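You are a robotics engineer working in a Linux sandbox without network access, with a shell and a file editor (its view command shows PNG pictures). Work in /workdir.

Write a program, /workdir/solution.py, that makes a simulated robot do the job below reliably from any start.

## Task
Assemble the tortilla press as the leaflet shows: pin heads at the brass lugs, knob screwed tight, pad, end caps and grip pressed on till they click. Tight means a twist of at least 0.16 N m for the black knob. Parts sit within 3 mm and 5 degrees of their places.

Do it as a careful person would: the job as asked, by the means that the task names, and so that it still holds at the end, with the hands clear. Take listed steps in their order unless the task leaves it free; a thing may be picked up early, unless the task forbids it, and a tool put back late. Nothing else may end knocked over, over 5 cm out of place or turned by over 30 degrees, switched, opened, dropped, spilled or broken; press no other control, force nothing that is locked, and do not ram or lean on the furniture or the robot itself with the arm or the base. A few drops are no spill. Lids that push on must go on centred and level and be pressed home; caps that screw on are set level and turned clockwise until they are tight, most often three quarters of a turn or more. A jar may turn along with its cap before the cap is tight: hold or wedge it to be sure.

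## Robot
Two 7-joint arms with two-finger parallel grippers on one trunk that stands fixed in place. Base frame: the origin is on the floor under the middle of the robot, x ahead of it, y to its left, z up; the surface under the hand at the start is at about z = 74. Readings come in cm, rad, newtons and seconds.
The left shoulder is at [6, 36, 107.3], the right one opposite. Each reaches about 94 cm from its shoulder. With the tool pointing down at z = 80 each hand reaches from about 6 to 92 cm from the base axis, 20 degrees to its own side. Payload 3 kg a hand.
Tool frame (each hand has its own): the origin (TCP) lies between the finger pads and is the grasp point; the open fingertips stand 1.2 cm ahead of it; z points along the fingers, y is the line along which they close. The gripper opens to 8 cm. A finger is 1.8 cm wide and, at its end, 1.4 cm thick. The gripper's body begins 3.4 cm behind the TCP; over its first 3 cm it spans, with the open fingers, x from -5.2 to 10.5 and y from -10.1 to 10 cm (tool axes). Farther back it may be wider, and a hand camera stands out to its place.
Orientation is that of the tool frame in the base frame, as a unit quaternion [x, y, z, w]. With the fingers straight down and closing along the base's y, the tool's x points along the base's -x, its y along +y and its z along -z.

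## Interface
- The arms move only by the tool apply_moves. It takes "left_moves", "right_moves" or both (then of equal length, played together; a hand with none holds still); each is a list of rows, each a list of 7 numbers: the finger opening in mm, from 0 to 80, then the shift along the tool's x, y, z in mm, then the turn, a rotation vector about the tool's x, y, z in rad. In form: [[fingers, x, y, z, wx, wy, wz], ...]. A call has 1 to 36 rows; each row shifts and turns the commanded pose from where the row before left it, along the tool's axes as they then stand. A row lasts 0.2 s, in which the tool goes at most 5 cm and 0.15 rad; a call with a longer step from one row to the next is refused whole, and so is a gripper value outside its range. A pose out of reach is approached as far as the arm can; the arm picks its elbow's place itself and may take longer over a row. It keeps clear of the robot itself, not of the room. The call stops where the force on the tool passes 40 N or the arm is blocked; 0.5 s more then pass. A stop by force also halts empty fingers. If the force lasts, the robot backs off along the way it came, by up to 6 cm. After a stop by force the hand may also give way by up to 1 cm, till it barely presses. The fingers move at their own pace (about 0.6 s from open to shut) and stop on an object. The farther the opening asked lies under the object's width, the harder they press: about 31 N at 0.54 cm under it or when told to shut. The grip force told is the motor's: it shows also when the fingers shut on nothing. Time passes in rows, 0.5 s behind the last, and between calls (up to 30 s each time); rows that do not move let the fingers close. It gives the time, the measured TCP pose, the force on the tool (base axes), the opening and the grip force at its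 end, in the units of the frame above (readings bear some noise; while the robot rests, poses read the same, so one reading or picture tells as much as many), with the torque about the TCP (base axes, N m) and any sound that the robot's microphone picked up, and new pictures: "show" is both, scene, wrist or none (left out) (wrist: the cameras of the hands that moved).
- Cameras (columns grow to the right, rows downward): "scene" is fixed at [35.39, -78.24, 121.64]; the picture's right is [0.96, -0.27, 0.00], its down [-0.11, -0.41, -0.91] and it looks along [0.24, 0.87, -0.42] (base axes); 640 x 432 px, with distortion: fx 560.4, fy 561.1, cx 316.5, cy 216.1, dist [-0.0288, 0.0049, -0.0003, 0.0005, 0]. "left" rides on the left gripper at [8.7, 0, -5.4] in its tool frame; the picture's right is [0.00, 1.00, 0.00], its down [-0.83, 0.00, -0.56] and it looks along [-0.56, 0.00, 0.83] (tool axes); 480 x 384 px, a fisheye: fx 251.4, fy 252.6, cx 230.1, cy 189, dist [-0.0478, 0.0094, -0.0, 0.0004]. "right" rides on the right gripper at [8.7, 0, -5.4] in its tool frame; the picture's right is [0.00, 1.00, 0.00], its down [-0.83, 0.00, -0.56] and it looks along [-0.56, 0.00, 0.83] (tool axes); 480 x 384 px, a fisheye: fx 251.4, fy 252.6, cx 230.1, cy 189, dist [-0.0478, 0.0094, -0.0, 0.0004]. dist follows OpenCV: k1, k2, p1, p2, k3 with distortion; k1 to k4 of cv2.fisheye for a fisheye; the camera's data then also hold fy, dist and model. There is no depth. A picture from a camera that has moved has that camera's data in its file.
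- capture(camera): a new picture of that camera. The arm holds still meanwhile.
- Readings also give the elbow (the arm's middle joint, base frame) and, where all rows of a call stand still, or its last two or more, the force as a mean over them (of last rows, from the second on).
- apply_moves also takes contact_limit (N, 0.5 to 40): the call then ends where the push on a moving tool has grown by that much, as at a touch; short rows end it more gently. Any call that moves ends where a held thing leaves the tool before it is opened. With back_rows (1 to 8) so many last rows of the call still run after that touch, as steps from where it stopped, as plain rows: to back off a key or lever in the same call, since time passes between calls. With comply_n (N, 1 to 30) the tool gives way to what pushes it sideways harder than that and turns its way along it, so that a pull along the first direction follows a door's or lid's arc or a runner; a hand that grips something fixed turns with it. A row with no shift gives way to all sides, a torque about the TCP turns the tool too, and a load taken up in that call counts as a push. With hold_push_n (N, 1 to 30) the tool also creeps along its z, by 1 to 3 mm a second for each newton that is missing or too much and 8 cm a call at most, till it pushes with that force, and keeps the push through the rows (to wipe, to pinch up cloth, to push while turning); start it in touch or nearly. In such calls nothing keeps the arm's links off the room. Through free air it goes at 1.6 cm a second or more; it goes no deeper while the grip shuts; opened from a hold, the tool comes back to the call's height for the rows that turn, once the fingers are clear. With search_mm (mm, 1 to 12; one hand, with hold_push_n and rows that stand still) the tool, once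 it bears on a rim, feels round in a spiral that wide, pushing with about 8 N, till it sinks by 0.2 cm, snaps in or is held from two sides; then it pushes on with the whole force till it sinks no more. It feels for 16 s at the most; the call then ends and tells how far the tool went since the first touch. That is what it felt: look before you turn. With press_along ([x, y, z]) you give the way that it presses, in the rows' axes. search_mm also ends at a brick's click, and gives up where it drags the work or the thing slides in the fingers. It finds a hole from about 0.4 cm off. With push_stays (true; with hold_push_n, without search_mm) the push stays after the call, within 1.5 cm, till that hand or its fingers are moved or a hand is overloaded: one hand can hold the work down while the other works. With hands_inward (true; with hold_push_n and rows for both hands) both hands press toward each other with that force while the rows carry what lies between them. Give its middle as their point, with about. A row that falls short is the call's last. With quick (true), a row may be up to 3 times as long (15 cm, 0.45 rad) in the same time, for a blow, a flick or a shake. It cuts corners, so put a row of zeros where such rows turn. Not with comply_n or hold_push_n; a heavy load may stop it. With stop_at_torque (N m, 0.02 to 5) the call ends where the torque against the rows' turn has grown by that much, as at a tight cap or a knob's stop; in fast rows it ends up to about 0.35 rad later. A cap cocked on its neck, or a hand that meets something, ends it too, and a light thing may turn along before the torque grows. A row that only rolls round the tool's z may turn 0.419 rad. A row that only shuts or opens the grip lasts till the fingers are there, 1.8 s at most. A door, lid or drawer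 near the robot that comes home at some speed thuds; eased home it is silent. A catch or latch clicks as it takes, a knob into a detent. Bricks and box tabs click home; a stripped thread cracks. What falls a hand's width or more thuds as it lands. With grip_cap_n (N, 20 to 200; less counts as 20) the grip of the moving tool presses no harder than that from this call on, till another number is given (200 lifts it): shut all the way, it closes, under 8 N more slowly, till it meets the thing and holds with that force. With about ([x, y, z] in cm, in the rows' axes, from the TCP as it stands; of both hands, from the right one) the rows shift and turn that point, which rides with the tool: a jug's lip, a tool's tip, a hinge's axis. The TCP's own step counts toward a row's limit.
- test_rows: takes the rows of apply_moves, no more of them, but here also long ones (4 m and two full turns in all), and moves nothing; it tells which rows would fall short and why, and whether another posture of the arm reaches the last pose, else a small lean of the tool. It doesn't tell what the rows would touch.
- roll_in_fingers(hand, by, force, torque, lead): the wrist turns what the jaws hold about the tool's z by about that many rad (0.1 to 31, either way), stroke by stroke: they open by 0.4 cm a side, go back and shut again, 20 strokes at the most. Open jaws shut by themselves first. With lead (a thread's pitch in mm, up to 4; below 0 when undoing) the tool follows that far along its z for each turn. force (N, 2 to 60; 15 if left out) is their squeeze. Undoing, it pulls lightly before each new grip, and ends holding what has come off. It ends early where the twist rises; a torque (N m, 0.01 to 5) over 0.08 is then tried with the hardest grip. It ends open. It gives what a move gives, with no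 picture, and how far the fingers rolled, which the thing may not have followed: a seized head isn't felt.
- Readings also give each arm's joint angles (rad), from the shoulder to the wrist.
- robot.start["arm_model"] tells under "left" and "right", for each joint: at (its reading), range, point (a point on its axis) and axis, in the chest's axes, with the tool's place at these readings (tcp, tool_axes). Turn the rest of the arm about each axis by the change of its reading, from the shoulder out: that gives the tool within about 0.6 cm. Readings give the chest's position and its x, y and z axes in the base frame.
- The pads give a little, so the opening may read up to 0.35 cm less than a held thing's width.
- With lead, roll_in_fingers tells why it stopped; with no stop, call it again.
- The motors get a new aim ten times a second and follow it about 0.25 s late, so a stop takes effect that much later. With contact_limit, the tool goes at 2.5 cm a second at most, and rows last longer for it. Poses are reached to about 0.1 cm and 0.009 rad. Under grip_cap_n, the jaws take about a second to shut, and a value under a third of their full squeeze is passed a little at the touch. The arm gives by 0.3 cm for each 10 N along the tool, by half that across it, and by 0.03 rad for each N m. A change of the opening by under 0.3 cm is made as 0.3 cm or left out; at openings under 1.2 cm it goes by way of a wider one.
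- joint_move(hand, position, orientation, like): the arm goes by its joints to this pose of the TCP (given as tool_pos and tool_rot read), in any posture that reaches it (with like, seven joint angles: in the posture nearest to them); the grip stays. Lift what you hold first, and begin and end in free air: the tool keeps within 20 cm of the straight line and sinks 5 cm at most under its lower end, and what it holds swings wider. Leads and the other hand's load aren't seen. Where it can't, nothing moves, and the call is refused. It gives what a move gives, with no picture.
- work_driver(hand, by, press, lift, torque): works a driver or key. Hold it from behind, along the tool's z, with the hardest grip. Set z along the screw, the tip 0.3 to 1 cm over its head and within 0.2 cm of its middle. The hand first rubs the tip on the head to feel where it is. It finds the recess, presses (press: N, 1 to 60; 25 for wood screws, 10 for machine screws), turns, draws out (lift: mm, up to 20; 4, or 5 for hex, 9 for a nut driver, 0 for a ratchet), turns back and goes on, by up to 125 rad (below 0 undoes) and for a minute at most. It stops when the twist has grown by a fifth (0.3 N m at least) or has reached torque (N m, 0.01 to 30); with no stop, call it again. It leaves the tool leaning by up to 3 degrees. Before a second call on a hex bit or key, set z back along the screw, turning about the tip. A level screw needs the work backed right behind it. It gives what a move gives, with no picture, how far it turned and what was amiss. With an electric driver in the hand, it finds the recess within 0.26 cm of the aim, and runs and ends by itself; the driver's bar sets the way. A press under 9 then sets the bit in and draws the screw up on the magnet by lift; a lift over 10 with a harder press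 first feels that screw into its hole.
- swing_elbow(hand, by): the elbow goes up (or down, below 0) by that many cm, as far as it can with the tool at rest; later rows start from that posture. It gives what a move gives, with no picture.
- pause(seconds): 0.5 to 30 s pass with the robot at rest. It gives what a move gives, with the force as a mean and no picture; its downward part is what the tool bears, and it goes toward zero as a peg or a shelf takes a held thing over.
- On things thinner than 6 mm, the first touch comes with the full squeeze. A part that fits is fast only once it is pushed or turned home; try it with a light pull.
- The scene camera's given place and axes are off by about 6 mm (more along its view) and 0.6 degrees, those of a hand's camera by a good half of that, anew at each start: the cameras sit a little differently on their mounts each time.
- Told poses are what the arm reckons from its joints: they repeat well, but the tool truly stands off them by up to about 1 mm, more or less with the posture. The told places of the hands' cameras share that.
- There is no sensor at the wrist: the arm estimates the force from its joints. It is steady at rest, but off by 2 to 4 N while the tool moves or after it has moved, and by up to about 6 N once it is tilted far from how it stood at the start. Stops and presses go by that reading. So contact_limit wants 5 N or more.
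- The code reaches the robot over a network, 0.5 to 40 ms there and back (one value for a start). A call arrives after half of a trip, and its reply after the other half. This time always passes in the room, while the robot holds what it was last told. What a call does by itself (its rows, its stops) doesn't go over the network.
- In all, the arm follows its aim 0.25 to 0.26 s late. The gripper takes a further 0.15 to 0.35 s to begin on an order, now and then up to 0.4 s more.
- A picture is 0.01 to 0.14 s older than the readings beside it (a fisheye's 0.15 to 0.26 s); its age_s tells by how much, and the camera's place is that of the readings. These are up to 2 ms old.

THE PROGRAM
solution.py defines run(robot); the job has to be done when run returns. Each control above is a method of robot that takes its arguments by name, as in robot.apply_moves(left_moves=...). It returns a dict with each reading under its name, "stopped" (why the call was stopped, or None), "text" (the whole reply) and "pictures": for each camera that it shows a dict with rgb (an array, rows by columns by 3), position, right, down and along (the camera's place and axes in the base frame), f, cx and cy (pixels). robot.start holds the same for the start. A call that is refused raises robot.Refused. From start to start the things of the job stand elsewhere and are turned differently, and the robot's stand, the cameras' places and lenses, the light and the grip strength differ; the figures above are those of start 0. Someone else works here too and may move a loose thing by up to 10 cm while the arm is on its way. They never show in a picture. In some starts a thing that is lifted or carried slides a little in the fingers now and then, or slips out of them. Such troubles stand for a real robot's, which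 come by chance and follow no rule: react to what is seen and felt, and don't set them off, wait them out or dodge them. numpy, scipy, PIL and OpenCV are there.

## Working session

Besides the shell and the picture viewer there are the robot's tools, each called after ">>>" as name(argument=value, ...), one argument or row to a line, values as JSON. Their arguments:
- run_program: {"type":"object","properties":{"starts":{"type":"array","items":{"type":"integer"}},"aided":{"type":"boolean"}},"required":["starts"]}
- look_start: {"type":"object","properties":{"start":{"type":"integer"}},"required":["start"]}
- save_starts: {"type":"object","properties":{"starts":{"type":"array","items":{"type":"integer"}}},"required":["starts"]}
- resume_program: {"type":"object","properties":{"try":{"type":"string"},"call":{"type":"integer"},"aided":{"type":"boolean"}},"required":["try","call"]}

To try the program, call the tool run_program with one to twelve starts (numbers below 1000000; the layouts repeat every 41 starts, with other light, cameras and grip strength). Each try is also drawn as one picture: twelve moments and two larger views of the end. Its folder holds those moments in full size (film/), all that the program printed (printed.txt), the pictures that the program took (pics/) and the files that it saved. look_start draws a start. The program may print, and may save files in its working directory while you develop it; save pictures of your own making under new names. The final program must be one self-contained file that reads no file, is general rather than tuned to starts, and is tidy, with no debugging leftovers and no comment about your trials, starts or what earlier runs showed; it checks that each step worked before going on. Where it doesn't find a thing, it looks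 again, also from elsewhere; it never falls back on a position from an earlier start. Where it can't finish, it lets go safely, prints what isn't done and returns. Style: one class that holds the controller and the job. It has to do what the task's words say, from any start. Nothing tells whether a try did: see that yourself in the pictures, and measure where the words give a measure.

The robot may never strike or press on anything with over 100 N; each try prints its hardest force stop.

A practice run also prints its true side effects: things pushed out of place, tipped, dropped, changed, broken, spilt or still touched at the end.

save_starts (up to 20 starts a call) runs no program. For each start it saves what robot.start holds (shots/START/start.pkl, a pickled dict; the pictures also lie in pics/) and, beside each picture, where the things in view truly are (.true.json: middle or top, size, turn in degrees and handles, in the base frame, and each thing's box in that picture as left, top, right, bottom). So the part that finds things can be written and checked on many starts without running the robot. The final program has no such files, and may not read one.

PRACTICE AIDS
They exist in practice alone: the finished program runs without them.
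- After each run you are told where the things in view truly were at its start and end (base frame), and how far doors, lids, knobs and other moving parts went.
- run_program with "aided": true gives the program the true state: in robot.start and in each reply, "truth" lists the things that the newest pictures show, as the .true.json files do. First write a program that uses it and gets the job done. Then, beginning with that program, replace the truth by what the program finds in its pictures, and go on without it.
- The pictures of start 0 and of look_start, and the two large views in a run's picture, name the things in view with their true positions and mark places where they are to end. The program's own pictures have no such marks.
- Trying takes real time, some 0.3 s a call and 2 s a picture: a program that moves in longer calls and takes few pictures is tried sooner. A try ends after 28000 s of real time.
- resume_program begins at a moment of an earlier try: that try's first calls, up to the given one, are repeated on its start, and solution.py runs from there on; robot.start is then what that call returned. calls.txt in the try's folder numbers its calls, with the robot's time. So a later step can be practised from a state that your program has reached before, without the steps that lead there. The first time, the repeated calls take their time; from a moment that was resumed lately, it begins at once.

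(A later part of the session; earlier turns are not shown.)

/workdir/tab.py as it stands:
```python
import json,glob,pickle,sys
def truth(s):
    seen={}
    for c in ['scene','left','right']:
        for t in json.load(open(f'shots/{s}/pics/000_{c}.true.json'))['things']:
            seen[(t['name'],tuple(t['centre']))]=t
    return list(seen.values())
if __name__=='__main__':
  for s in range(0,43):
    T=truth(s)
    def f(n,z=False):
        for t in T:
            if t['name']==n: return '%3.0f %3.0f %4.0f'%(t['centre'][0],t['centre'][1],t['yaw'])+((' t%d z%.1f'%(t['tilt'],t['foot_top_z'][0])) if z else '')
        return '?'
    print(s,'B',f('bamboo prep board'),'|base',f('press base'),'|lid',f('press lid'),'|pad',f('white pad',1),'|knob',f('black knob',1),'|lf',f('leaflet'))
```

```bash
cd /workdir; cat src/d_job.py
```

```text
# ---------------------------------------------------------------- the robot at work

TRIES = 8                                # how often a step is begun before the job is given up
SQUEEZED = 7.35                          # the fingers' opening over a pin's head and its clicked cap
CAP_AIMS = (0, 0.11), (0, 0.18), (0, 0.04), (0.08, 0.11), (-0.08, 0.11)     # beside and over the pin's axis


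class PressAssembly:
    """Moves the arms, keeps track of the parts and does the job."""

    def __init__(self, robot):
        self.robot, self.reading = robot, robot.start
        self.aim = {hand: self.tool(hand) for hand in SIDE}
        self.fingers = dict.fromkeys(SIDE, 8.0)
        self.mount = {hand: fit_mount(self.reading["pictures"][hand], self.tool(hand), hand) for hand in SIDE}
        self.board = self.press = self.held = None
        self.loose, self.fitted, self.cradles = [], [], []
        self.clicks = 0

    # ------------------------------------------------------------ moving

    def tool(self, hand):
        turned = Rotation.from_quat(self.reading[f"{hand}_tool_rot"]).as_rotvec()
        return twist(np.r_[self.reading[f"{hand}_tool_pos"], turned])

    def opening(self, hand):
        return self.reading[f"{hand}_opening"]

    def holds(self, hand):
        return self.held is not None and self.held.hand == hand

    def command(self, control, **arguments):
        try:
            self.reading = getattr(self.robot, control)(**arguments)
        except self.robot.Refused as refusal:
            raise RuntimeError("the robot refused a move") from refusal
        self.clicks += "snap" in self.reading["text"]

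    def take_note(self, hand, aim, may_touch=False):
        """Keeps track of the commanded pose after a move, and raises what went wrong in it."""
        lag, stop = untwist(inv(aim) @ self.tool(hand)), self.reading["stopped"]
        on_aim = not stop and norm(lag[:3]) < 0.15 and norm(lag[3:]) < 0.01
        self.aim[hand] = aim @ twist(0.3 * lag) if on_aim else self.tool(hand)
        if "left the tool" in self.reading["text"]:
            self.lose_hold()
            raise RuntimeError("a part slipped out of the fingers")
        if "out of reach" in self.reading["text"] or (stop and not may_touch):
            raise RuntimeError(f"the {hand} arm was held up")
        return bool(stop)

    def drive(self, hand, path, pace=4.5, **options):
        """Moves the tool through poses, at most pace cm a row. Tells whether it ended at a touch."""
        poses = [self.aim[hand]]
        for goal in path:
            start, way = poses[-1], untwist(inv(poses[-1]) @ goal)
            count = int(max(norm(way[:3]) / pace, norm(way[3:]) / 0.12)) + 1
            poses += [start @ twist(way * (k + 1) / count) for k in range(count)]
        for first in range(0, len(poses) - 1, 36):
            leg = poses[first:first + 37]
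            rows = [np.r_[self.fingers[hand], untwist(inv(a) @ b)] for a, b in zip(leg, leg[1:])]
            rows = np.round(rows * np.repeat([10, 1], [4, 3]), 6).tolist()
            self.command("apply_moves", **{f"{hand}_moves": rows}, **options)
            if self.take_note(hand, leg[-1], may_touch=bool(options)):
                return True
        return False

    def set_fingers(self, hand, opening):
        self.fingers[hand] = min(opening, 8.0)
        self.drive(hand, [self.aim[hand]] * 2)
        return self.opening(hand)

    def home_in(self, hand, goal):
        """Works off what friction in the joints leaves of a move."""
        self.drive(hand, [goal], 1.0)
        for _ in range(4):
            if norm((self.tool(hand) - goal)[:3, 3]) > 0.07:
                self.aim[hand] = self.tool(hand)
                self.drive(hand, [goal])

    def travel(self, hand, goal, alone=True):
        """Goes to a pose over the top of all things. Long ways are taken by the joints, which keeps the elbow in."""
        if alone and apart(self.aim[OTHER[hand]], PARK[OTHER[hand]]) > 2:
            self.travel(OTHER[hand], PARK[OTHER[hand]], alone=False)
        start = self.aim[hand]
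        load = carry(self.held.hold, self.held.part.kind.shape.corners) if self.holds(hand) else np.array([(0, 0, 1.5)])
        far = apart(start, goal) > 12 or norm(untwist(inv(start) @ goal)[3:]) > 0.5
        height = BOARD + 9.6 + 2 * far + max(-(load @ pose[Z, :3]).min() for pose in (start, goal))
        up, over = (shift(z=max(height - pose[Z, 3], 0)) @ pose for pose in (start, goal))
        if far:
            self.drive(hand, [up], 3.0)
            self.command("joint_move", hand=hand, position=over[:3, 3].tolist(), like=posture(hand, over),
                         orientation=Rotation.from_matrix(over[:3, :3]).as_quat().tolist())
            self.take_note(hand, over)
        self.drive(hand, [goal] if far else [up, over, goal], 3.0)

    def rise(self, hand):
        self.drive(hand, [shift(z=4) @ self.aim[hand]], 1.2)

    def easiest(self, tools, opening):
        """The hand, and the index among these tool poses, that is the least trouble."""
        efforts = np.array([effort(hand, tools, self.board) for hand in SIDE]) + crowding(tools, opening, self.posts())
        which, index = np.unravel_index(efforts.argmin(), efforts.shape)
        return list(SIDE)[which], index

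    # ------------------------------------------------------------ looking

    def bodies(self, but=None):
        """The shapes and poses of the known things that aren't in a hand."""
        return [(part.kind.shape, part.pose) for part in [self.press, *self.loose] if part and part is not but]

    def posts(self, but=None):
        parts = [part for part in [self.press, *self.loose] if part and part is not but]
        return np.vstack([np.zeros((0, 4)), *(posts_at(part.kind.posts, part.pose) for part in parts), *self.cradles])

    def view(self, hand):
        picture, tool = self.reading["pictures"][hand], self.tool(hand)
        if self.opening(hand) > 7.95 and self.mount[hand].share < 0.75:
            self.mount[hand] = max(self.mount[hand], fit_mount(picture, tool, hand), key=lambda fit: fit.share)
        return make_view(picture, tool @ self.mount[hand].pose, [(finger_shape(self.opening(hand)), tool)], hand)

    def look(self, hand):
        """A picture with the arm at rest. It also tells how a held part now sits in the fingers."""
        self.drive(hand, [self.aim[hand]] * 3, show="wrist")
        view = self.view(hand)
        if self.holds(hand):
            self.sense_hold(view)
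            view.screens.append((self.held.part.kind.shape, self.tool(hand) @ self.held.hold))
        return view

    def sense_hold(self, view):
        """A held part may sink between the fingers, or tilt."""
        tool, shape, others = self.tool(view.hand), self.held.part.kind.shape, self.bodies()
        tilted = [tool @ turn(Y, pitch) @ self.held.hold for pitch in range(-12, 13, 2)]
        slid = search([view], shape, tilted, lattice(1.2, 0.06, tool[:3, [Z]].T), others)
        fit = refit([view], shape, tool @ self.held.hold, slid[:2], HELD, tool, others)
        if fit.share > SEEN:
            self.held.hold = inv(tool) @ fit.pose

    def look_from(self, hand, tool):
        if not self.holds(hand):
            self.fingers[hand] = 8.0
        self.travel(hand, within_reach(hand, tool))
        return self.look(hand)

    def look_around(self, pose, height):
        """Two pictures of a place from a height over the board, along and against its x axis."""
        hand = self.held.hand if self.held else "left" if pose[Y, 3] > 0 else "right"
        over = shift(z=BOARD + height - pose[Z, 3]) @ level(pose)
        tools = sorted(over @ FLIPS, key=lambda tool: abs(wrist_roll(hand, tool) - wrist_roll(hand, self.aim[hand])))
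        return [self.look_from(hand, tool) for tool in tools]

    def find(self, kind, views, frame, half, count=1, but=None):
        """Up to count fits of a kind of part within half of a frame on the board, the surest first."""
        others, fits, small = self.bodies(but), [], kind.shape.radius < 8
        frame = shift(z=BOARD - frame[Z, 3] + min(carry(kind.rests[0], kind.shape.centre)[Z], 2.4)) @ frame
        likely = [(strength, point) for strength, point in spots(views, kind, frame, half, 0.25 if small else 0.45, others)
                  if inset(self.board, point) > min(kind.shape.radius - 10, 0)
                  and carry(inv(self.board), point)[X] < BOARD_HALF[X] + 1]
        for strength, point in likely[:count + 2]:
            showing = sorted((view for view in views if in_frame(view, project(view, UPRIGHT, point))),
                             key=lambda view: norm(view.camera[:3, 3] - point))
            if strength > 0.4 and showing:
                nearest = [view for view in showing if view.hand == showing[0].hand][:2]
                fit = settle(nearest, kind, point, BOARD if inset(self.board, point) > 0 else TABLE, others)
                if fit.share > (SEEN if small else GLIMPSED):
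                    fits.append((fit.share * min(strength, 1.3), fit))
        return [fit for _, fit in sorted(fits, key=lambda pair: -pair[0])[:count]]

    def find_board(self):
        """Finds the board in the first pictures, or else from other places."""
        views = [self.view(hand) for hand in SIDE]
        guesses = [shift(60, 0, BOARD) @ shift(*move) @ turn(Z, yaw) for move in lattice(24, 8) for yaw in range(-8, 9, 2)]
        for ahead in (42, 58, None):
            likely = search(views, SLAB, guesses, lattice(4, 0.5))[:20]
            fit = max((refine(views, SLAB, pose, LYING) for pose in likely), key=lambda fit: fit.evidence)
            if fit.share > SEEN:
                self.board = level(fit.pose)
                return views
            if ahead:
                views += [self.look_from(hand, shift(ahead, 18 * side, 106) @ DOWN) for hand, side in SIDE.items()]
        raise RuntimeError("the board is nowhere to be seen")

    def survey(self, views=()):
        """Finds the press and the parts still to be fitted; while any is missing it looks from more places."""
        views, wanted = list(views), [step.name for step in STEPS[len(self.fitted) + bool(self.held):]]
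        kinds = {"press": self.press_kind(), **{name: kind for name, kind in KINDS.items() if name in wanted}}
        for ahead, yaw in ((-10, 0), (2, 0), (-4, 80), (-4, -80)):
            views += [self.look_from(hand, self.board @ shift(ahead, aside, 19) @ turn(Z, yaw) @ DOWN)
                      for hand, aside in (("left", 3), ("left", 29), ("right", -22))]
            self.press, self.loose = None, []
            for name in sorted(kinds, key=lambda name: -np.prod(kinds[name].outline)):
                for fit in self.find(kinds[name], views, self.board, BOARD_HALF + 8, max(wanted.count(name), 1)):
                    part = SimpleNamespace(name=name, kind=kinds[name], pose=fit.pose)
                    self.press, self.loose = (part, self.loose) if name == "press" else (self.press, [*self.loose, part])
            if self.press and len(self.loose) == len(wanted):
                break
        if not self.press:
            raise RuntimeError("the base is nowhere to be seen")

    def hunt(self, part, views):
        """The likeliest pose of a part that may have been pushed a little."""
        centre = shift(*part.pose[:3, 3])
        turned = [centre @ turn(Z, yaw) @ inv(centre) @ part.pose for yaw in (0, -2, 2, -4, 4)]
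        return search(views, part.kind.shape, turned, lattice(1.2, 0.2), self.bodies(part))[0]

    def track(self, part, views):
        """Refits a loose part that is about where it was."""
        fit = refit(views, part.kind.shape, part.pose, [self.hunt(part, views)], LYING, others=self.bodies(part))
        if fit.share < SEEN:
            raise RuntimeError(f"the {part.name} isn't where it was")
        part.pose = fit.pose

    def locate(self, part):
        """Takes a close look at a loose part, following it if it has been moved."""
        for _ in range(3):
            middle = shift(*carry(part.pose, part.kind.shape.centre) - part.pose[:3, 3]) @ part.pose
            views = self.look_around(middle, 10 + part.kind.shape.radius / 2)
            fits = self.find(part.kind, views, level(middle), (14, 14), but=part)
            if not fits:
                break
            part.pose = fits[0].pose
            if norm(carry(part.pose, part.kind.shape.centre)[:2] - middle[:2, 3]) < 2.5:
                return
        self.survey()
        raise RuntimeError(f"the {part.name} had to be searched for")

    # ------------------------------------------------------------ the press so far

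    def press_kind(self):
        """The base with all that is fitted to it, as one kind of part."""
        parts = [(KINDS["base"], UPRIGHT)] + [(part.kind, part.place) for part in self.fitted]
        solids = [carry(place, solid) for of, place in parts for solid in of.shape.solids]
        posts = np.vstack([posts_at(of.posts, place) for of, place in parts])
        return kind(make_shape(solids, KINDS["base"].shape.rings), RED if self.fitted else STEEL, (16, 16), posts,
                    [(0, 0, 0)])

    def seat(self, step):
        """Where a step's part belongs in the base's frame, given how its host now lies."""
        host = next((part for part in self.fitted if part.name == step.host), None)
        return host.place @ inv(host.step.seat) @ step.seat if host else step.seat

    def misfit(self, part):
        """A fitted part's shift and turn from its seat, in its own axes."""
        return untwist(inv(self.seat(part.step)) @ part.place)

    def track_press(self, views):
        """Refits the base by its lugs, and then the lid and the lever, which have some play."""
        press = self.press
        others = [(DISC, press.pose)] + [(part.kind.shape, press.pose @ part.place) for part in self.fitted]
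        fit = refit(views, LUGS, press.pose, [self.hunt(press, views)], STANDING, others=others)
        if fit.share < SEEN:
            raise RuntimeError("the press isn't where it was")
        press.pose = fit.pose
        for part in self.fitted:
            if part.name in PLAY:
                self.measure(part, views)

    def measure(self, part, views):
        """Refits a fitted part, which may have swung about its hinge or stand off its seat. Tells whether it shows."""
        pose, shape, hinge = self.press.pose @ part.place, part.kind.shape, self.press.pose @ part.step.joint
        others = [(KINDS["base"].shape, self.press.pose)] + [
            (other.kind.shape, self.press.pose @ other.place) for other in self.fitted if other is not part]
        if part.name in PLAY:
            swung = [hinge @ turn(Z, yaw) @ inv(hinge) @ pose for yaw in np.arange(-4, 4.1, 0.5)]
            rivals = search(views, shape, swung, lattice(0.6, 0.15, pose[:3, [X]].T), others)
            fit = refit(views, shape, pose, rivals[:1], SWINGING, hinge, others)
        else:
            seat, way = self.press.pose @ self.seat(part.step), part.step.way
< truncated lines 271-378 >
...urning its forearm."""
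        across = handles(part)[0]
        hub = across.grasps[0] @ inv(DOWN) @ shift(z=0.2)
        leaning = SimpleNamespace(grasps=hub @ np.array([turn(Y, 45), turn(Y, -27)]) @ DOWN, width=across.width)

        def tipping(poses):
            skew = np.stack([heading(poses @ hub) - bearing(hand, poses @ hub @ DOWN) for hand in SIDE], -1)
            return taking(leaning, poses, self.board, self.posts(part)).sum(-1) + price(np.abs(np.sin(np.radians(skew))) / 0.5)
        if inset(self.board, part.pose[:3, 3]) < 3 or tipping(part.pose).min() > TOO_HARD:
            self.move_aside(part, lambda poses: tipping(poses).min(-1) * 3)
        else:
            self.pick(list(SIDE)[tipping(part.pose).argmin()], part, leaning, 0)
            self.put_down(part.pose @ leaning.grasps[1] @ inv(leaning.grasps[0]))

    def take(self, step):
        """Ends holding a step's part in a way that lets the hand fit it."""
        kind = step.kind
        for _ in range(7):
            if all(part.name != step.name for part in self.loose):
                self.survey()
            part = next((part for part in self.loose if part.name == step.name), None)
            if part is None:
                raise RuntimeError(f"the {step.name} is nowhere to be seen")
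            self.locate(part)
            seat = seating(step, self.press.pose, self.board)

            def direct(poses):
                return pairing(kind, taking(kind, poses, self.board, self.posts(part)), seat)
            if part.pose[Z, Z] < 0.9:
                self.tip_over(part)
            elif direct(part.pose).min() > TOO_HARD:
                self.move_aside(part, lambda poses: direct(poses).min((-1, -2)))
            else:
                which, index = np.unravel_index(direct(part.pose).argmin(), seat.shape)
                self.pick(list(SIDE)[which], part, kind, index)
                if kind.even:
                    self.held.hold = self.held.hold @ kind.grasps[index] @ inv(kind.grasps[seat[which].argmin()])
                return
        raise RuntimeError(f"the {step.name} can't be brought into a fit position")

    def place_base(self):
        """Drags the base to where both arms can reach all of its joints."""
        for _ in range(4):
            plan = plan_drag(self.press.pose, self.board, self.loose, self.posts(self.press))
            if plan is None:
                return
            hand, grasp, poses = plan
            before = self.press.pose
            self.grasp(hand, self.press, grasp, 2 * LUG_SIDE)
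            path = [shift(z=0.25) @ self.press.pose @ inv(before) @ pose @ grasp for pose in poses]
            snagged = self.drive(hand, path, 0.8, contact_limit=25)
            self.drive(hand, [shift(z=-0.25) @ self.aim[hand]], 0.2, contact_limit=15)
            self.press.pose = level(self.tool(hand) @ inv(grasp))
            self.press.pose[Z, 3] = BOARD
            self.let_go(hand, 2.0)
            self.locate(self.press)
            if snagged:
                self.survey()

    # ------------------------------------------------------------ fitting

    def seat_tool(self, step, back):
        """The tool's pose that puts the held part back cm short of its seat."""
        return self.press.pose @ self.seat(step) @ shift(*-step.way * back) @ inv(self.held.hold)

    def short_by(self, step):
        part = self.tool(self.held.hand) @ self.held.hold
        return -(inv(self.press.pose @ self.seat(step)) @ part)[:3, 3] @ step.way

    def line_up(self, step):
        """Brings the held part before its joint, looking at both from above and from close by."""
        hand = self.held.hand
        if step.name == "lid":
            tool = self.seat_tool(step, 7)
        else:
            joint = carry(self.press.pose, step.joint[:3, 3])
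            over = shift(*joint[:2], max(joint[Z] + 8, BOARD + 12.5)) @ turn(Z, heading(self.seat_tool(step, 0) @ DOWN))
            sides = [within_reach(hand, over @ shift(y=aside) @ DOWN) for aside in (-5, 5)]
            tool = min(sides, key=lambda tool: apart(tool, self.press.pose) - 2 * apart(tool, over))
        views = [self.look_from(hand, tool)]
        self.track_press(views)
        self.travel(hand, shift(z=3.5) @ self.seat_tool(step, step.entry + 1.2))
        if self.drive(hand, [self.seat_tool(step, step.entry + 1.2)], 0.5, contact_limit=9):
            raise RuntimeError(f"the {step.name} met something on its way")
        self.track_press([*views, self.look(hand)])
        self.home_in(hand, self.seat_tool(step, step.entry + 0.3))

    def lower(self, step):
        """Lowers the lid or the lever between its lugs, swaying it so that it finds the gap."""
        hand, backs = self.held.hand, np.linspace(step.entry + 0.2, step.entry - 0.6, 33)
        path = [self.seat_tool(step, back) @ shift(y=0.2 * np.sin(k * np.pi / 4)) for k, back in enumerate(backs)]
        self.drive(hand, path)
        self.drive(hand, [self.seat_tool(step, -0.5)], 0.12, contact_limit=7)

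    def push_on(self, step):
        """Presses the pad onto the rib, or the knob onto its stud, feeling for the way in."""
        hand = self.held.hand
        self.drive(hand, [self.aim[hand]] * 3, hold_push_n=28 if step.name == "pad" else 8, search_mm=3)

    def slide_in(self, step):
        """Pushes a pin or the grip along its axis in stages, till it meets something."""
        hand = self.held.hand
        for back in [*np.arange(step.entry - 1.0, 0.8, -1.5), -0.1]:
            if self.drive(hand, [self.seat_tool(step, back)], 0.12, contact_limit=8):
                return

    def slip_on(self, step):
        """Slips a cap onto its pin. One that catches on the tip only pushes the loose pin back; then the cap's own
        back pushes the pin home again, and the hand aims a little differently."""
        hand, pin = self.held.hand, self.fitted[-1]
        for aside, up in CAP_AIMS:
            aim = shift(0, aside, -up)
            self.home_in(hand, self.seat_tool(step, step.entry + 0.3) @ aim)
            self.drive(hand, [self.seat_tool(step, -0.33) @ aim], 0.12, contact_limit=6)
            if self.measure(pin, [self.look(hand)]) and self.short_by(step) - self.misfit(pin)[X] < 0.15:
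                return
            before, behind = (self.seat_tool(step, back) for back in (step.entry + 1, BEHIND_HEAD))
            self.drive(hand, [before, shift(z=3.5) @ before, shift(z=3.5) @ behind], 1.0)
            self.drive(hand, [behind, behind @ shift(-2.3)], 0.2, contact_limit=6)
            self.drive(hand, [behind], 0.5)
            self.line_up(step)
        raise RuntimeError("the cap keeps missing its pin")

    def press_grip(self, step):
        """Slides the grip on and presses it till it clicks, while the other hand backs the press."""
        hand, clicks = self.held.hand, self.clicks
        self.slide_in(step)
        if self.short_by(step) > step.entry - 1:
            return
        helper, stops = OTHER[hand], self.press.pose @ BACKSTOP @ FLIPS
        stop = stops[effort(helper, stops, self.board, self.tool(hand)).argmin()]
        clear = shift(*self.press.pose[:3, X] * 0.7) @ stop
        self.fingers[helper] = 1.5
        self.travel(helper, shift(z=4) @ clear, alone=False)
        self.drive(helper, [clear, shift(*self.press.pose[:3, X] * -0.4) @ stop], 0.2, contact_limit=6)
        for back in np.arange(self.short_by(step) - 0.5, -3.5, -0.25):
            if self.clicks > clicks or norm(self.reading[f"{hand}_contact_force"]) > 36:
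                break
            self.drive(hand, [self.seat_tool(step, back)], 0.1, contact_limit=40)
        self.drive(helper, [clear, shift(z=5) @ clear], 1.0)

    def fit(self, step):
        """Puts the held part on its seat; backs off if it doesn't get there."""
        self.line_up(step)
        hand, part, clicks = self.held.hand, self.held.part, self.clicks
        try:
            {"lid": self.lower, "lever": self.lower, "pin": self.slide_in, "cap": self.slip_on,
             "pad": self.push_on, "knob": self.push_on, "grip": self.press_grip}[step.name](step)
            part.fast = self.clicks > clicks
            if not part.fast and (step.name in ("pad", "grip") or self.short_by(step) > 0.4):
                raise RuntimeError(f"the {step.name} didn't go home")
        except RuntimeError:
            if self.held and -2.5 < self.short_by(step) < step.entry + 1:
                self.drive(hand, [self.seat_tool(step, step.entry + 1.2)], 0.4)
            raise
        self.held, part.step, part.place = None, step, self.seat(step)
        self.fitted.append(part)
        self.press.kind = self.press_kind()
        self.let_go(hand, 0.7)

    def reach_for(self, part, grasps, opening):
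        """Brings the best hand over a fitted part and refits that. Gives the hand and its grasp."""
        hand, index = self.easiest(self.press.pose @ part.place @ grasps, opening)
        self.fingers[hand] = opening
        self.travel(hand, self.press.pose @ part.place @ grasps[index] @ shift(z=-7.5))
        views = [self.look(hand)]
        self.track_press(views)
        for seen in self.fitted[-2:] if part.name == "cap" else [part]:
            self.measure(seen, views)
        return hand, grasps[index]

    def set_right(self, part):
        """Pinches the lid or the lever where it belongs, which centres it, and slides it along its length."""
        hand, grasp = self.reach_for(part, shift(*PLAY[part.name]) @ FLIPS, part.kind.width + 2.4)
        seat, along = self.press.pose @ part.step.seat, self.misfit(part)[X]
        self.close_on(hand, seat @ shift(along) @ grasp, part.kind.width)
        self.drive(hand, [seat @ grasp], 0.1, contact_limit=9)
        self.move_fitted(part, part.step.seat)
        self.let_go(hand)

    def straighten(self):
        """Swings the lid and the lever back onto the base's centre line."""
        for part in self.fitted:
            for _ in range(4 if part.name in PLAY else 0):
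                handle = PLAY[part.name]
                if norm((carry(part.place, handle) - carry(part.step.seat, handle))[:2] * [0.7, 1]) < 0.14:
                    break
                self.set_right(part)
                self.inspect(part)

    def click_cap(self, cap):
        """Squeezes the pin's head and the cap together between the fingers."""
        pin, clicks = self.fitted[-2], self.clicks
        hand, grasp = self.reach_for(cap, inv(cap.step.seat) @ cap.step.joint @ shift(0, 0.6, 0.2) @ FLIPS, 8.0)
        middle = (carry(pin.place, (-1.1, 0, 0))[Y] + carry(cap.place, (-0.9, 0, 0))[Y]) / 2
        tool = self.press.pose @ shift(y=middle - 0.6) @ cap.step.seat @ grasp
        self.home_in(hand, tool @ shift(z=-2.3))
        if self.drive(hand, [tool], 0.15, contact_limit=6):
            raise RuntimeError("a finger landed on the pin's head or on the cap")
        squeezed = self.set_fingers(hand, 0)
        cap.fast = self.clicks > clicks or abs(squeezed - SQUEEZED) < 0.12
        self.let_go(hand)

    def screw_knob(self, knob):
        """Rolls the knob down its stud until the twist shows that it is tight."""
        hand, grasp = self.reach_for(knob, knob.kind.grasps, knob.kind.width + GAPE)
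        tool = self.press.pose @ knob.place @ grasp
        self.close_on(hand, tool, knob.kind.width)
        for _ in range(9):
            self.command("roll_in_fingers", hand=hand, by=9, force=20, torque=0.25, lead=1)
            self.aim[hand], self.fingers[hand] = self.tool(hand), self.opening(hand)
            knob.fast = "rose to the torque" in self.reading["text"]
            if knob.fast:
                break
            self.drive(hand, [shift(z=(self.tool(hand) - tool)[Z, 3]) @ tool])
        self.rise(hand)

    def secure(self, part):
        """Checks the part that was fitted last, and makes it fast."""
        if not self.inspect(part) and not part.fast and part.name != "pin":
            part.pose = self.press.pose @ self.fitted.pop().place
            self.loose.insert(0, part)
            self.press.kind = self.press_kind()
            raise RuntimeError(f"the {part.name} isn't on its seat")
        if part.name in ("cap", "knob") and not part.fast:
            (self.click_cap if part.name == "cap" else self.screw_knob)(part)
            self.inspect(part)
            if not part.fast:
                raise RuntimeError(f"the {part.name} isn't fast")
        self.straighten()

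    def do_step(self, index):
        if len(self.fitted) <= index:
            if not self.held:
                self.take(STEPS[index])
            self.fit(STEPS[index])
        self.secure(self.fitted[index])

    # ------------------------------------------------------------ the job

    def clear_hands(self):
        """Frees the hands that hold no part and lifts both clear."""
        for hand in SIDE:
            low = self.aim[hand][Z, 3] < BOARD + 10
            if self.holds(hand) and self.opening(hand) > 0.8:
                self.drive(hand, [shift(z=4 * low) @ self.aim[hand]], 1.2)
            elif low or self.fingers[hand] == 0:
                self.let_go(hand, 0.9 if self.fingers[hand] == 0 else 0.4)

    def recover(self, attempt):
        """After a setback: clears the hands and looks where the press now is. A part in hand that blocks the view,
        or that has failed again and again, is put down to be taken anew."""
        self.clear_hands()
        if self.held and (self.held.part.name == "lid" or attempt % 3 == 0):
            self.set_aside()
        if self.press:
            self.locate(self.press)
        else:
            self.survey()

    def persist(self, action, *arguments):
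        for attempt in range(TRIES):
            try:
                if attempt:
                    self.recover(attempt)
                return action(*arguments)
            except RuntimeError:
                if attempt == TRIES - 1:
                    raise

    def withdraw(self):
        """Puts down what is held and takes both hands away."""
        self.clear_hands()
        if self.held:
            self.set_aside()
        for hand in SIDE:
            self.travel(hand, PARK[hand], alone=False)

    def run(self):
        done = 0
        try:
            self.persist(self.survey, self.find_board())
            self.cradles = [posts_at(CRADLE, part.pose) for part in self.loose if part.name == "pin"]
            self.persist(self.place_base)
            for done in range(len(STEPS)):
                self.persist(self.do_step, done)
            print("The press is assembled.")
        except RuntimeError as setback:
            print(f"Stopped, as {setback}. Not done: {', '.join(step.name for step in STEPS[done:])}.")
        for _ in range(3):
            try:
                return self.withdraw()
            except RuntimeError as setback:
                print(f"The hands aren't clear yet, as {setback}.")


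def run(robot):
    PressAssembly(robot).run()
```

```bash
cd /workdir; sed -n 268,382p src/d_job.py; cat dev/tail.py; cat mk.sh lg
```

```text
            fit = refit(views, shape, pose, rivals[:1], SWINGING, hinge, others)
        else:
            seat, way = self.press.pose @ self.seat(part.step), part.step.way
            drawn = [seat @ shift(*-way * back) for back in np.arange(-0.5, 2.1, 0.5)]
            rivals = search(views, shape, drawn, lattice(0.25, 0.05, (seat[:3, :3] * (0.55 + 0.45 * np.abs(way))).T), others)
            fit = refit(views, shape, pose, rivals[:3], [*0.06 + 0.17 * np.abs(way), 1, 1, 1], pose, others)
        if fit.share > SHOWING:
            self.move_fitted(part, inv(self.press.pose) @ fit.pose)
        return fit.share > SHOWING

    def move_fitted(self, part, place):
        """Notes a new place of a fitted part, which takes along what sits on it."""
        moved = place @ inv(part.place)
        for other in self.fitted:
            if other is part or other.step.host == part.name:
                other.place = moved @ other.place
        self.press.kind = self.press_kind()

    def inspect(self, part):
        """Looks at the press from both sides and refits it. Tells whether a fitted part shows on it."""
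        views = self.look_around(self.press.pose @ shift(part.step.joint[X, 3] / 2) @ turn(Z, 90), 16)
        self.track_press(views)
        return self.measure(part, views)

    # ------------------------------------------------------------ handling

    def close_on(self, hand, tool, width):
        """Comes down from over a grasp and shuts the fingers on something so wide."""
        self.home_in(hand, tool @ shift(z=-3))
        if self.drive(hand, [tool], 0.4, contact_limit=9) and norm((self.tool(hand) - tool)[:3, 3]) > 0.4:
            raise RuntimeError("the fingers met something on the way down")
        if abs(self.set_fingers(hand, 0) - width) > 0.35:
            raise RuntimeError("the fingers didn't close on the part")

    def grasp(self, hand, part, grasp, width):
        """Takes hold of a part after a last look at it. Gives its pose in the tool's frame."""
        self.fingers[hand] = min(width + GAPE, 8.0)
        self.travel(hand, part.pose @ grasp @ shift(z=-7.5))
        self.track(part, [self.look(hand)])
        self.close_on(hand, part.pose @ grasp, width)
        slack = untwist(inv(self.tool(hand)) @ part.pose @ grasp) * [1, 0, 1, 0, 1, 0]
        return twist(slack) @ inv(grasp)

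    def pick(self, hand, part, kind, index):
        hold = self.grasp(hand, part, kind.grasps[index], kind.width)
        self.held = SimpleNamespace(part=part, hand=hand, hold=hold)
        self.loose = [other for other in self.loose if other is not part]
        self.rise(hand)

    def lose_hold(self):
        """Notes that the held part is loose again, about where the hand is."""
        if self.held:
            self.held.part.pose = self.tool(self.held.hand) @ self.held.hold
            self.loose.insert(0, self.held.part)
            self.held = None

    def let_go(self, hand, gap=0.9):
        """Opens the fingers and lifts them clear; if they still cling to something, it wriggles them free."""
        if self.holds(hand):
            self.lose_hold()
        low = self.aim[hand]
        for _ in range(3):
            self.set_fingers(hand, self.opening(hand) + gap)
            if not self.drive(hand, [shift(z=3.5) @ low], 0.4, contact_limit=7):
                return
            self.drive(hand, [low, low @ turn(Z, 4), low @ turn(Z, -4), low], 0.4)
        raise RuntimeError("the fingers cling to a part")

    def put_down(self, pose):
        """Sets the held part down on the board, turned as in pose."""
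        hand, held = self.held.hand, self.held
        pose = shift(z=BOARD - carry(pose, held.part.kind.shape.corners)[:, Z].min()) @ pose
        self.travel(hand, shift(z=3) @ pose @ inv(held.hold))
        self.look(hand)
        self.drive(hand, [shift(z=-0.3) @ pose @ inv(held.hold)], 0.2, contact_limit=6)
        self.let_go(hand)

    def free_places(self, part):
        """Poses of a part all over the board, and the effort that crowding and distance add to each."""
        lying = shift(*-part.pose[:2, 3], -carry(part.pose, part.kind.shape.corners)[:, Z].min()) @ part.pose
        frames = np.array([self.board @ shift(u, v) for u in range(-14, 13, 2) for v in range(-34, 35, 2)])
        frames = (frames[:, None] @ np.array([turn(Z, yaw) for yaw in range(0, 360, 20)])).reshape(-1, 4, 4)
        own = posts_at(part.kind.posts, lying)
        room = elbow_room(own, frames, self.posts(part))
        edge = (inset(self.board, carry(frames, own[:, :3] * [1, 1, 0])) - own[:, 2]).min(-1)
        efforts = price((4 - room) / 2.5, (4 - edge) / 3.5) + norm(frames[:, :2, 3] - part.pose[:2, 3], axis=1) / 100
        return (frames @ lying)[efforts < TOO_HARD], efforts[efforts < TOO_HARD]

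    def move_aside(self, part, sequel):
        """Carries a part to the free place from which the sequel, a function of its pose, is easiest."""
        (places, efforts), ways = self.free_places(part), handles(part)
        carrying = [sum(taking(way, poses, self.board, self.posts(part)) for poses in (part.pose, places)) for way in ways]
        totals = np.array(carrying) + (efforts + sequel(places))[:, None, None]
        if not totals.size or totals.min() > TOO_HARD:
            raise RuntimeError(f"no hand can take the {part.name} where it lies")
        way, place, which, index = np.unravel_index(totals.argmin(), totals.shape)
        self.pick(list(SIDE)[which], part, ways[way], index)
        self.put_down(places[place])

    def set_aside(self):
        """Puts the held part down on a free place."""
        held = self.held
        held.part.pose = level(self.tool(held.hand) @ held.hold)
        places, efforts = self.free_places(held.part)
        tools = places @ inv(held.hold)
        efforts += effort(held.hand, tools, self.board) + crowding(tools, 5.0, self.posts())
        self.put_down(places[efforts.argmin()])

    def tip_over(self, part):
        """Gives a part that lies wrong a quarter turn: the hand takes it leaning one way and sets it down leaning
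        the other. It first brings it to a place where the arm can lean so without turning its forearm."""
        across = handles(part)[0]
        hub = across.grasps[0] @ inv(DOWN) @ shift(z=0.2)
        leaning = SimpleNamespace(grasps=hub @ np.array([turn(Y, 45), turn(Y, -27)]) @ DOWN, width=across.width)



# ================= DEV RECORDER (never part of the final file) =================
import pickle, re, time, traceback, functools
np.set_printoptions(precision=2, suppress=True, linewidth=200)
_LOG = open('log.txt', 'w'); _S = SimpleNamespace(n=0, depth=0, truth=None, job=None, calls=0, views=0, t0=time.time())
def log(*a): print(' ' * _S.depth + ' '.join(str(x) for x in a), file=_LOG, flush=True)
_NAMES = {'press': 'press base', 'base': 'press base', 'lid': 'press lid', 'lever': 'press lever', 'grip': 'wooden grip', 'knob': 'black knob', 'pad': 'white pad', 'pin': 'steel pin', 'cap': 'black end cap'}
def _err(name, pose):
    ts = [t for t in (_S.truth or []) if t['name'] == _NAMES.get(name)]
    if not ts: return 'no truth'
    c = carry(pose, KINDS['base' if name == 'press' else name].shape.centre - ((0, 0, .6) if name in ('press', 'base') else 0))
    t = min(ts, key=lambda t: norm(c - t['centre']))
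    return 'err %s dyaw %.1f tilt %s' % (c - t['centre'], (np.degrees(np.arctan2(pose[1, 0], pose[0, 0])) - t['yaw'] + 90) % 360 - 180, t['tilt'])
class _Robot:
    def __init__(s, r): s.r = r; s.start = r.start; s.Refused = r.Refused; _S.truth = r.start.get('truth')
    def __getattr__(s, name):
        def call(**kw):
            rep = getattr(s.r, name)(**kw); _S.calls += 1
            if rep.get('pictures'): _S.truth = rep.get('truth')
            hand = kw.get('hand') or ('left' if 'left_moves' in kw else 'right')
            notes = [l[:150] for l in rep['text'].split('\n') if l.strip() and not re.match(r'(left_|right_|clock|chest|left joints|right joints|stops so|hardest|picture|truth)', l)]
            opts = {k: v for k, v in kw.items() if not k.endswith('moves') and k not in ('show', 'hand', 'position', 'orientation', 'like')}
            if name == 'joint_move': opts = 't %.0f elbow %s q3 %.2f' % (rep['clock'], np.round(rep[hand + '_elbow']), rep[hand + '_joint angles'][2])
            if notes or opts:
                log('.%d' % _S.calls, hand[0], name[:5], opts, 'at', np.array(rep[hand + '_tool_pos']), 'F', rep[hand + '_contact_force'], 'op', rep[hand + '_opening'], *notes)
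            return rep
        return call
def _wrap(name):
    f = getattr(PressAssembly, name)
    @functools.wraps(f)
    def g(self, *a, **k):
        what = [getattr(x, 'name', x) for x in a if isinstance(x, str) or hasattr(x, 'name')] if name != 'do_step' else [a[0], STEPS[a[0]].name]
        log('>', name, *what, '@%d' % _S.calls); _S.depth += 1
        try: return f(self, *a, **k)
        except RuntimeError as e:
            if not getattr(e, 'told', 0): log('!! SETBACK', e); e.told = 1
            raise
        finally: _S.depth -= 1
    setattr(PressAssembly, name, g)
for _n in 'slip_on survey locate place_base do_step pick put_down move_aside tip_over line_up lower push_on slide_in press_grip inspect click_cap screw_knob recover set_right withdraw'.split():
    if hasattr(PressAssembly, _n): _wrap(_n)
def _after(name):
    def deco(h):
        f = getattr(PressAssembly, name)
        def g(self, *a, **k):
            r = f(self, *a, **k); h(self, r, *a, **k); return r
        setattr(PressAssembly, name, g)
    return deco
@_after('view')
def _(self, v, hand):
    _S.views += 1; v.name = 'v%03d' % _S.views; p = dict(self.reading['pictures'][hand]); p['rgb'] = cv2.imencode('.png', p['rgb'])[1]
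    state = dict(board=self.board, press=self.press and self.press.pose, fitted=[(q.name, q.place) for q in self.fitted], loose=[(q.name, q.pose) for q in self.loose],
                 held=self.held and (self.held.part.name, self.held.hand, self.held.hold), mount=self.mount[hand].pose, hand=hand)
    pickle.dump(dict(pic=p, truth=_S.truth, read={k: x for k, x in self.reading.items() if k not in ('pictures', 'truth')}, state=state), open(v.name + '.pkl', 'wb'))
_refit = refit
def refit(*a, **k):
    _S.fit = _refit(*a, **k)
    if a[1] is LUGS: _S.lugs = _S.fit
    return _S.fit
def _share(views, shape, pose, others=()): return '%s share %.2f' % ([v.name for v in views], judge(views, shape, pose, others).share)
@_after('track')
def _(self, r, part, views): log('track', part.name, _share(views, part.kind.shape, part.pose, self.bodies(part)), _err(part.name, part.pose))
@_after('measure')
def _(self, r, part, views, *a): log('measure', part.name, [v.name for v in views], 'share %.2f' % _S.fit.share, 'misfit', self.misfit(part) * np.repeat([1, 57.3], 3), _err(part.name, self.press.pose @ part.place))
@_after('sense_hold')
def _(self, r, v): log('hold', v.name, 'share %.2f' % _S.fit.share, min((untwist(self.held.hold @ g) * np.repeat([1, 57.3], 3) for g in self.held.part.kind.grasps), key=norm), _err(self.held.part.name, self.tool(v.hand) @ self.held.hold))
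@_after('find')
def _(self, r, kind, views, *a, **k):
    name = next((n for n in KINDS if KINDS[n] is kind), 'press')
    log('find', name, views[-1].name, *['| share %.2f at %s h %.0f up %.2f %s' % (f.share, f.pose[:3, 3], heading(f.pose), f.pose[2, 2], _err(name, f.pose)) for f in r])
@_after('track_press')
def _(self, r, views): log('press', [v.name for v in views], 'share %.2f' % _S.lugs.share, 'at', self.press.pose[:2, 3], '%.1f' % heading(self.press.pose), _err('press', self.press.pose))
@_after('home_in')
def _(self, r, hand, goal):
    u = untwist(inv(goal) @ self.tool(hand)) * np.repeat([1, 57.3], 3)
    if norm(u[:3]) > .07 or norm(u[3:]) > .5: log('home_in', hand[0], u)
@_after('short_by')
def _(self, r, step): log('short_by %.2f' % r)
@_after('set_fingers')
def _(self, r, hand, op): log('fingers', hand[0], '%.1f' % op, r)
TRIES = 5
def dev_run(job): job.run()
def run(robot):
    job = PressAssembly(_Robot(robot))
    try: dev_run(job)
    except Exception: log(traceback.format_exc()); print(traceback.format_exc()[-700:])
    log('calls', _S.calls, 'views', _S.views, 'clock', job.reading['clock'], 'real %.0f' % (time.time() - _S.t0))
    print('setbacks:', [l.strip()[11:] for l in open('log.txt') if '!! SETBACK' in l])
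#!/bin/bash
# ./mk.sh        -> clean solution.py ;  ./mk.sh dev [tail] -> with recorder ; always refreshes dev/sol.py for offline use
cd /workdir
cat src/*.py > dev/sol.py
if [ "$1" = dev ]; then cat dev/sol.py dev/tail.py ${2:+dev/$2.py} > solution.py; elif [ "$1" = clean ]; then cp dev/sol.py solution.py; fi
#!/bin/bash
# lg run from to : condensed log
f=/workdir/runs/${1%_*}_start${1#*_}/log.txt
grep -v "joint t" $f | sed -e 's/stopped in row \([0-9]*\) ([a-z]* hand): the force on the tool changed.*/TOUCH row \1/' -e "s/apply {'contact_limit': \([0-9]*\)}/cl\1/" -e "s/\['\(v[0-9]*\)'\]/\1/" -e 's/  */ /g' | sed -n "${2:-1},${3:-9999}p" | cut -c1-${4:-190}
```

```bash
cd /workdir; cat dev/ut.py
```

```text
import sys,pickle,glob,time,json
sys.path.insert(0,'/workdir/dev'); sys.path.insert(0,'/workdir')
from sol import *
np.set_printoptions(precision=2,suppress=True,linewidth=170)
def toolpose(r,h):
    T=np.eye(4); T[:3,3]=r[h+'_tool_pos']; T[:3,:3]=Rotation.from_quat(r[h+'_tool_rot']).as_matrix(); return T
def view_of(pic,r,mount=None):
    h=min(('left','right'),key=lambda h:norm(np.array(r[h+'_tool_pos'])-pic['position']))
    T=toolpose(r,h)
    if mount is None: mount=fit_mount(pic,T,h).pose
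    v=make_view(pic,T@mount,[(finger_shape(r[h+"_opening"]),T)],h); v.rgb=pic['rgb']; v.hand=h; v.tool=T; v.opening=r[h+'_opening']; return v
_M={}
def raw(path):
    x=pickle.load(open(path if path.endswith('.pkl') else path+'.pkl','rb'))
    if x['pic']['rgb'].ndim<3: x['pic']['rgb']=cv2.imdecode(x['pic']['rgb'],1)
    return x
def load(path,mount=None):
    x=raw(path); st=x.get('state'); h=st['hand']; d=path.rsplit('/',1)[0]; mount=st['mount']
    if norm(mount[:3,3])<3:
        if (d,h) not in _M:
            y=raw(d+'/v00%d'%(1+(h=='right'))); _M[d,h]=fit_mount(y['pic'],toolpose(y['read'],h),h).pose
        mount=_M[d,h]
    v=view_of(x['pic'],x['read'],mount); v.truth=x['truth']; v.name=path.split('/')[-1][:4]; v.state=st; v.read=x['read']; v.pic=x['pic']; return v
def V(run,*ns,mount=None):
    d=glob.glob('/workdir/runs/%03d_*'%run)[0] if isinstance(run,int) else '/workdir/runs/'+(run if 'start' in run else run.replace('_','_start'))
    return [load('%s/v%03d'%(d,n),mount) for n in ns]
DEG=np.repeat([1,57.3],3)
def start_views(s):
    r=pickle.load(open(f'/workdir/shots/{s}/start.pkl','rb')); vs=[view_of(r['pictures'][h],r) for h in('left','right')]
    for v in vs: v.name=f'{s}{v.hand[0]}'
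    return vs
def tile(v,uvs,size=(480,384),crop=True,label='',pad=24,gamma=.7):
    cols=[(0,255,0),(255,0,255),(0,255,255),(255,255,0)]
    if not isinstance(uvs,list): uvs=[uvs]
    al=np.vstack(uvs[:1]) if uvs else np.zeros((0,2)); al=al[(al[:,0]>0)&(al[:,0]<480)&(al[:,1]>0)&(al[:,1]<384)]
    if crop and len(al)>1: c=(al.min(0)+al.max(0))/2; k=(np.array(size)/(al.max(0)-al.min(0)+pad)).min()
    else: c=np.array([240,192]); k=size[0]/480
    A=np.array([[-k,0,size[0]/2+k*c[0]],[0,-k,size[1]/2+k*c[1]]])
    t=cv2.warpAffine((255*(v.rgb/255.)**gamma).astype(np.uint8),A,size,flags=cv2.INTER_CUBIC)
    for i,uv in enumerate(uvs):
        for u in uv@A[:,:2].T+A[:,2]:
            x,y=int(round(u[0])),int(round(u[1]))
            if 0<=x<size[0]-1 and 0<=y<size[1]-1: t[y:y+1+(k>2),x:x+1+(k>2)]=cols[i%4]
    cv2.putText(t,(getattr(v,'name','')+' '+label),(3,13),0,.42,(255,255,0)); return t
def sheet(tiles,cols,out='/workdir/m0.png'):
    tiles=list(tiles)
    while len(tiles)%cols: tiles.append(tiles[0]*0)
    cv2.imwrite(out,np.vstack([np.hstack(tiles[i:i+cols]) for i in range(0,len(tiles),cols)])[...,::-1])
import os; os.chdir('/workdir')
from tab import truth
NAMES={'board':'bamboo prep board','base':'press base','lid':'press lid','lever':'press lever','grip':'wooden grip','knob':'black knob','pad':'white pad','pin':'steel pin','cap':'black end cap'}
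def things(T,name): return [t for t in T if t['name']==NAMES[name]]
def err(name,pose,T):
    """error of the centre and of yaw against the nearest true thing"""
    c=carry(pose,KINDS[name].shape.centre); ts=things(T,name)
    if not ts: return None,None,None
    t=min(ts,key=lambda t:norm(c-t['centre'])); ax=pose[:3,0]
    return c-t['centre'],(np.degrees(np.arctan2(ax[1],ax[0]))-t['yaw']-90+180)%360-180,t
def restof(name,pose): return int(np.argmax([r[2,:3]@pose[2,:3] for r in KINDS[name].rests]))
def true_pose(name,t):
    if name=='board': return shift(*t['centre'][:2],BOARD)@turn(Z,t['yaw']+90)
    K=KINDS[name]; P=turn(Z,t['yaw']+90); c=carry(P,K.shape.centre); P=shift(*(np.array(t['centre'])-c))@P
    if name in('base','board','lid'): P[2,3]=BOARD
    return P
def true_world(s):
    T=truth(s); w={n:[true_pose(n,t) for t in things(T,n)] for n in NAMES}
    loose=[SimpleNamespace(name=n,kind=KINDS[n],pose=p) for n in w if n not in('board','base') for p in w[n]]
    return w['board'][0],w['base'][0],loose
def job_of(v,press=None):
    st=v.state; j=PressAssembly.__new__(PressAssembly); j.board=st['board']; j.cradles=[]; j.clicks=0; j.held=None; j.reading=v.read
    j.loose=[SimpleNamespace(name=n,kind=KINDS[n],pose=p) for n,p in st['loose']]
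    j.fitted=[SimpleNamespace(name=n,kind=KINDS[n],place=p,step=STEPS[k]) for k,(n,p) in enumerate(st['fitted'])]
    j.press=None if st['press'] is None else SimpleNamespace(name='press',kind=j.press_kind(),pose=st['press'] if press is None else press)
    if st['held']: j.held=SimpleNamespace(part=SimpleNamespace(name=st['held'][0],kind=KINDS[st['held'][0]]),hand=st['held'][1],hold=st['held'][2])
    return j
def show(name,f,T):
    e,dy,t=err('base' if name=='press' else name,f.pose,T)
    if e is None: return 'share %.2f no truth'%f.share
    if name in('press','base'): e=e-[0,0,.6]
    return 'share %.2f ev %.0f rest %d err %s dyaw %.1f tilt %s'%(f.share,f.evidence,restof('base' if name=='press' else name,f.pose),e,dy,t['tilt'])
```

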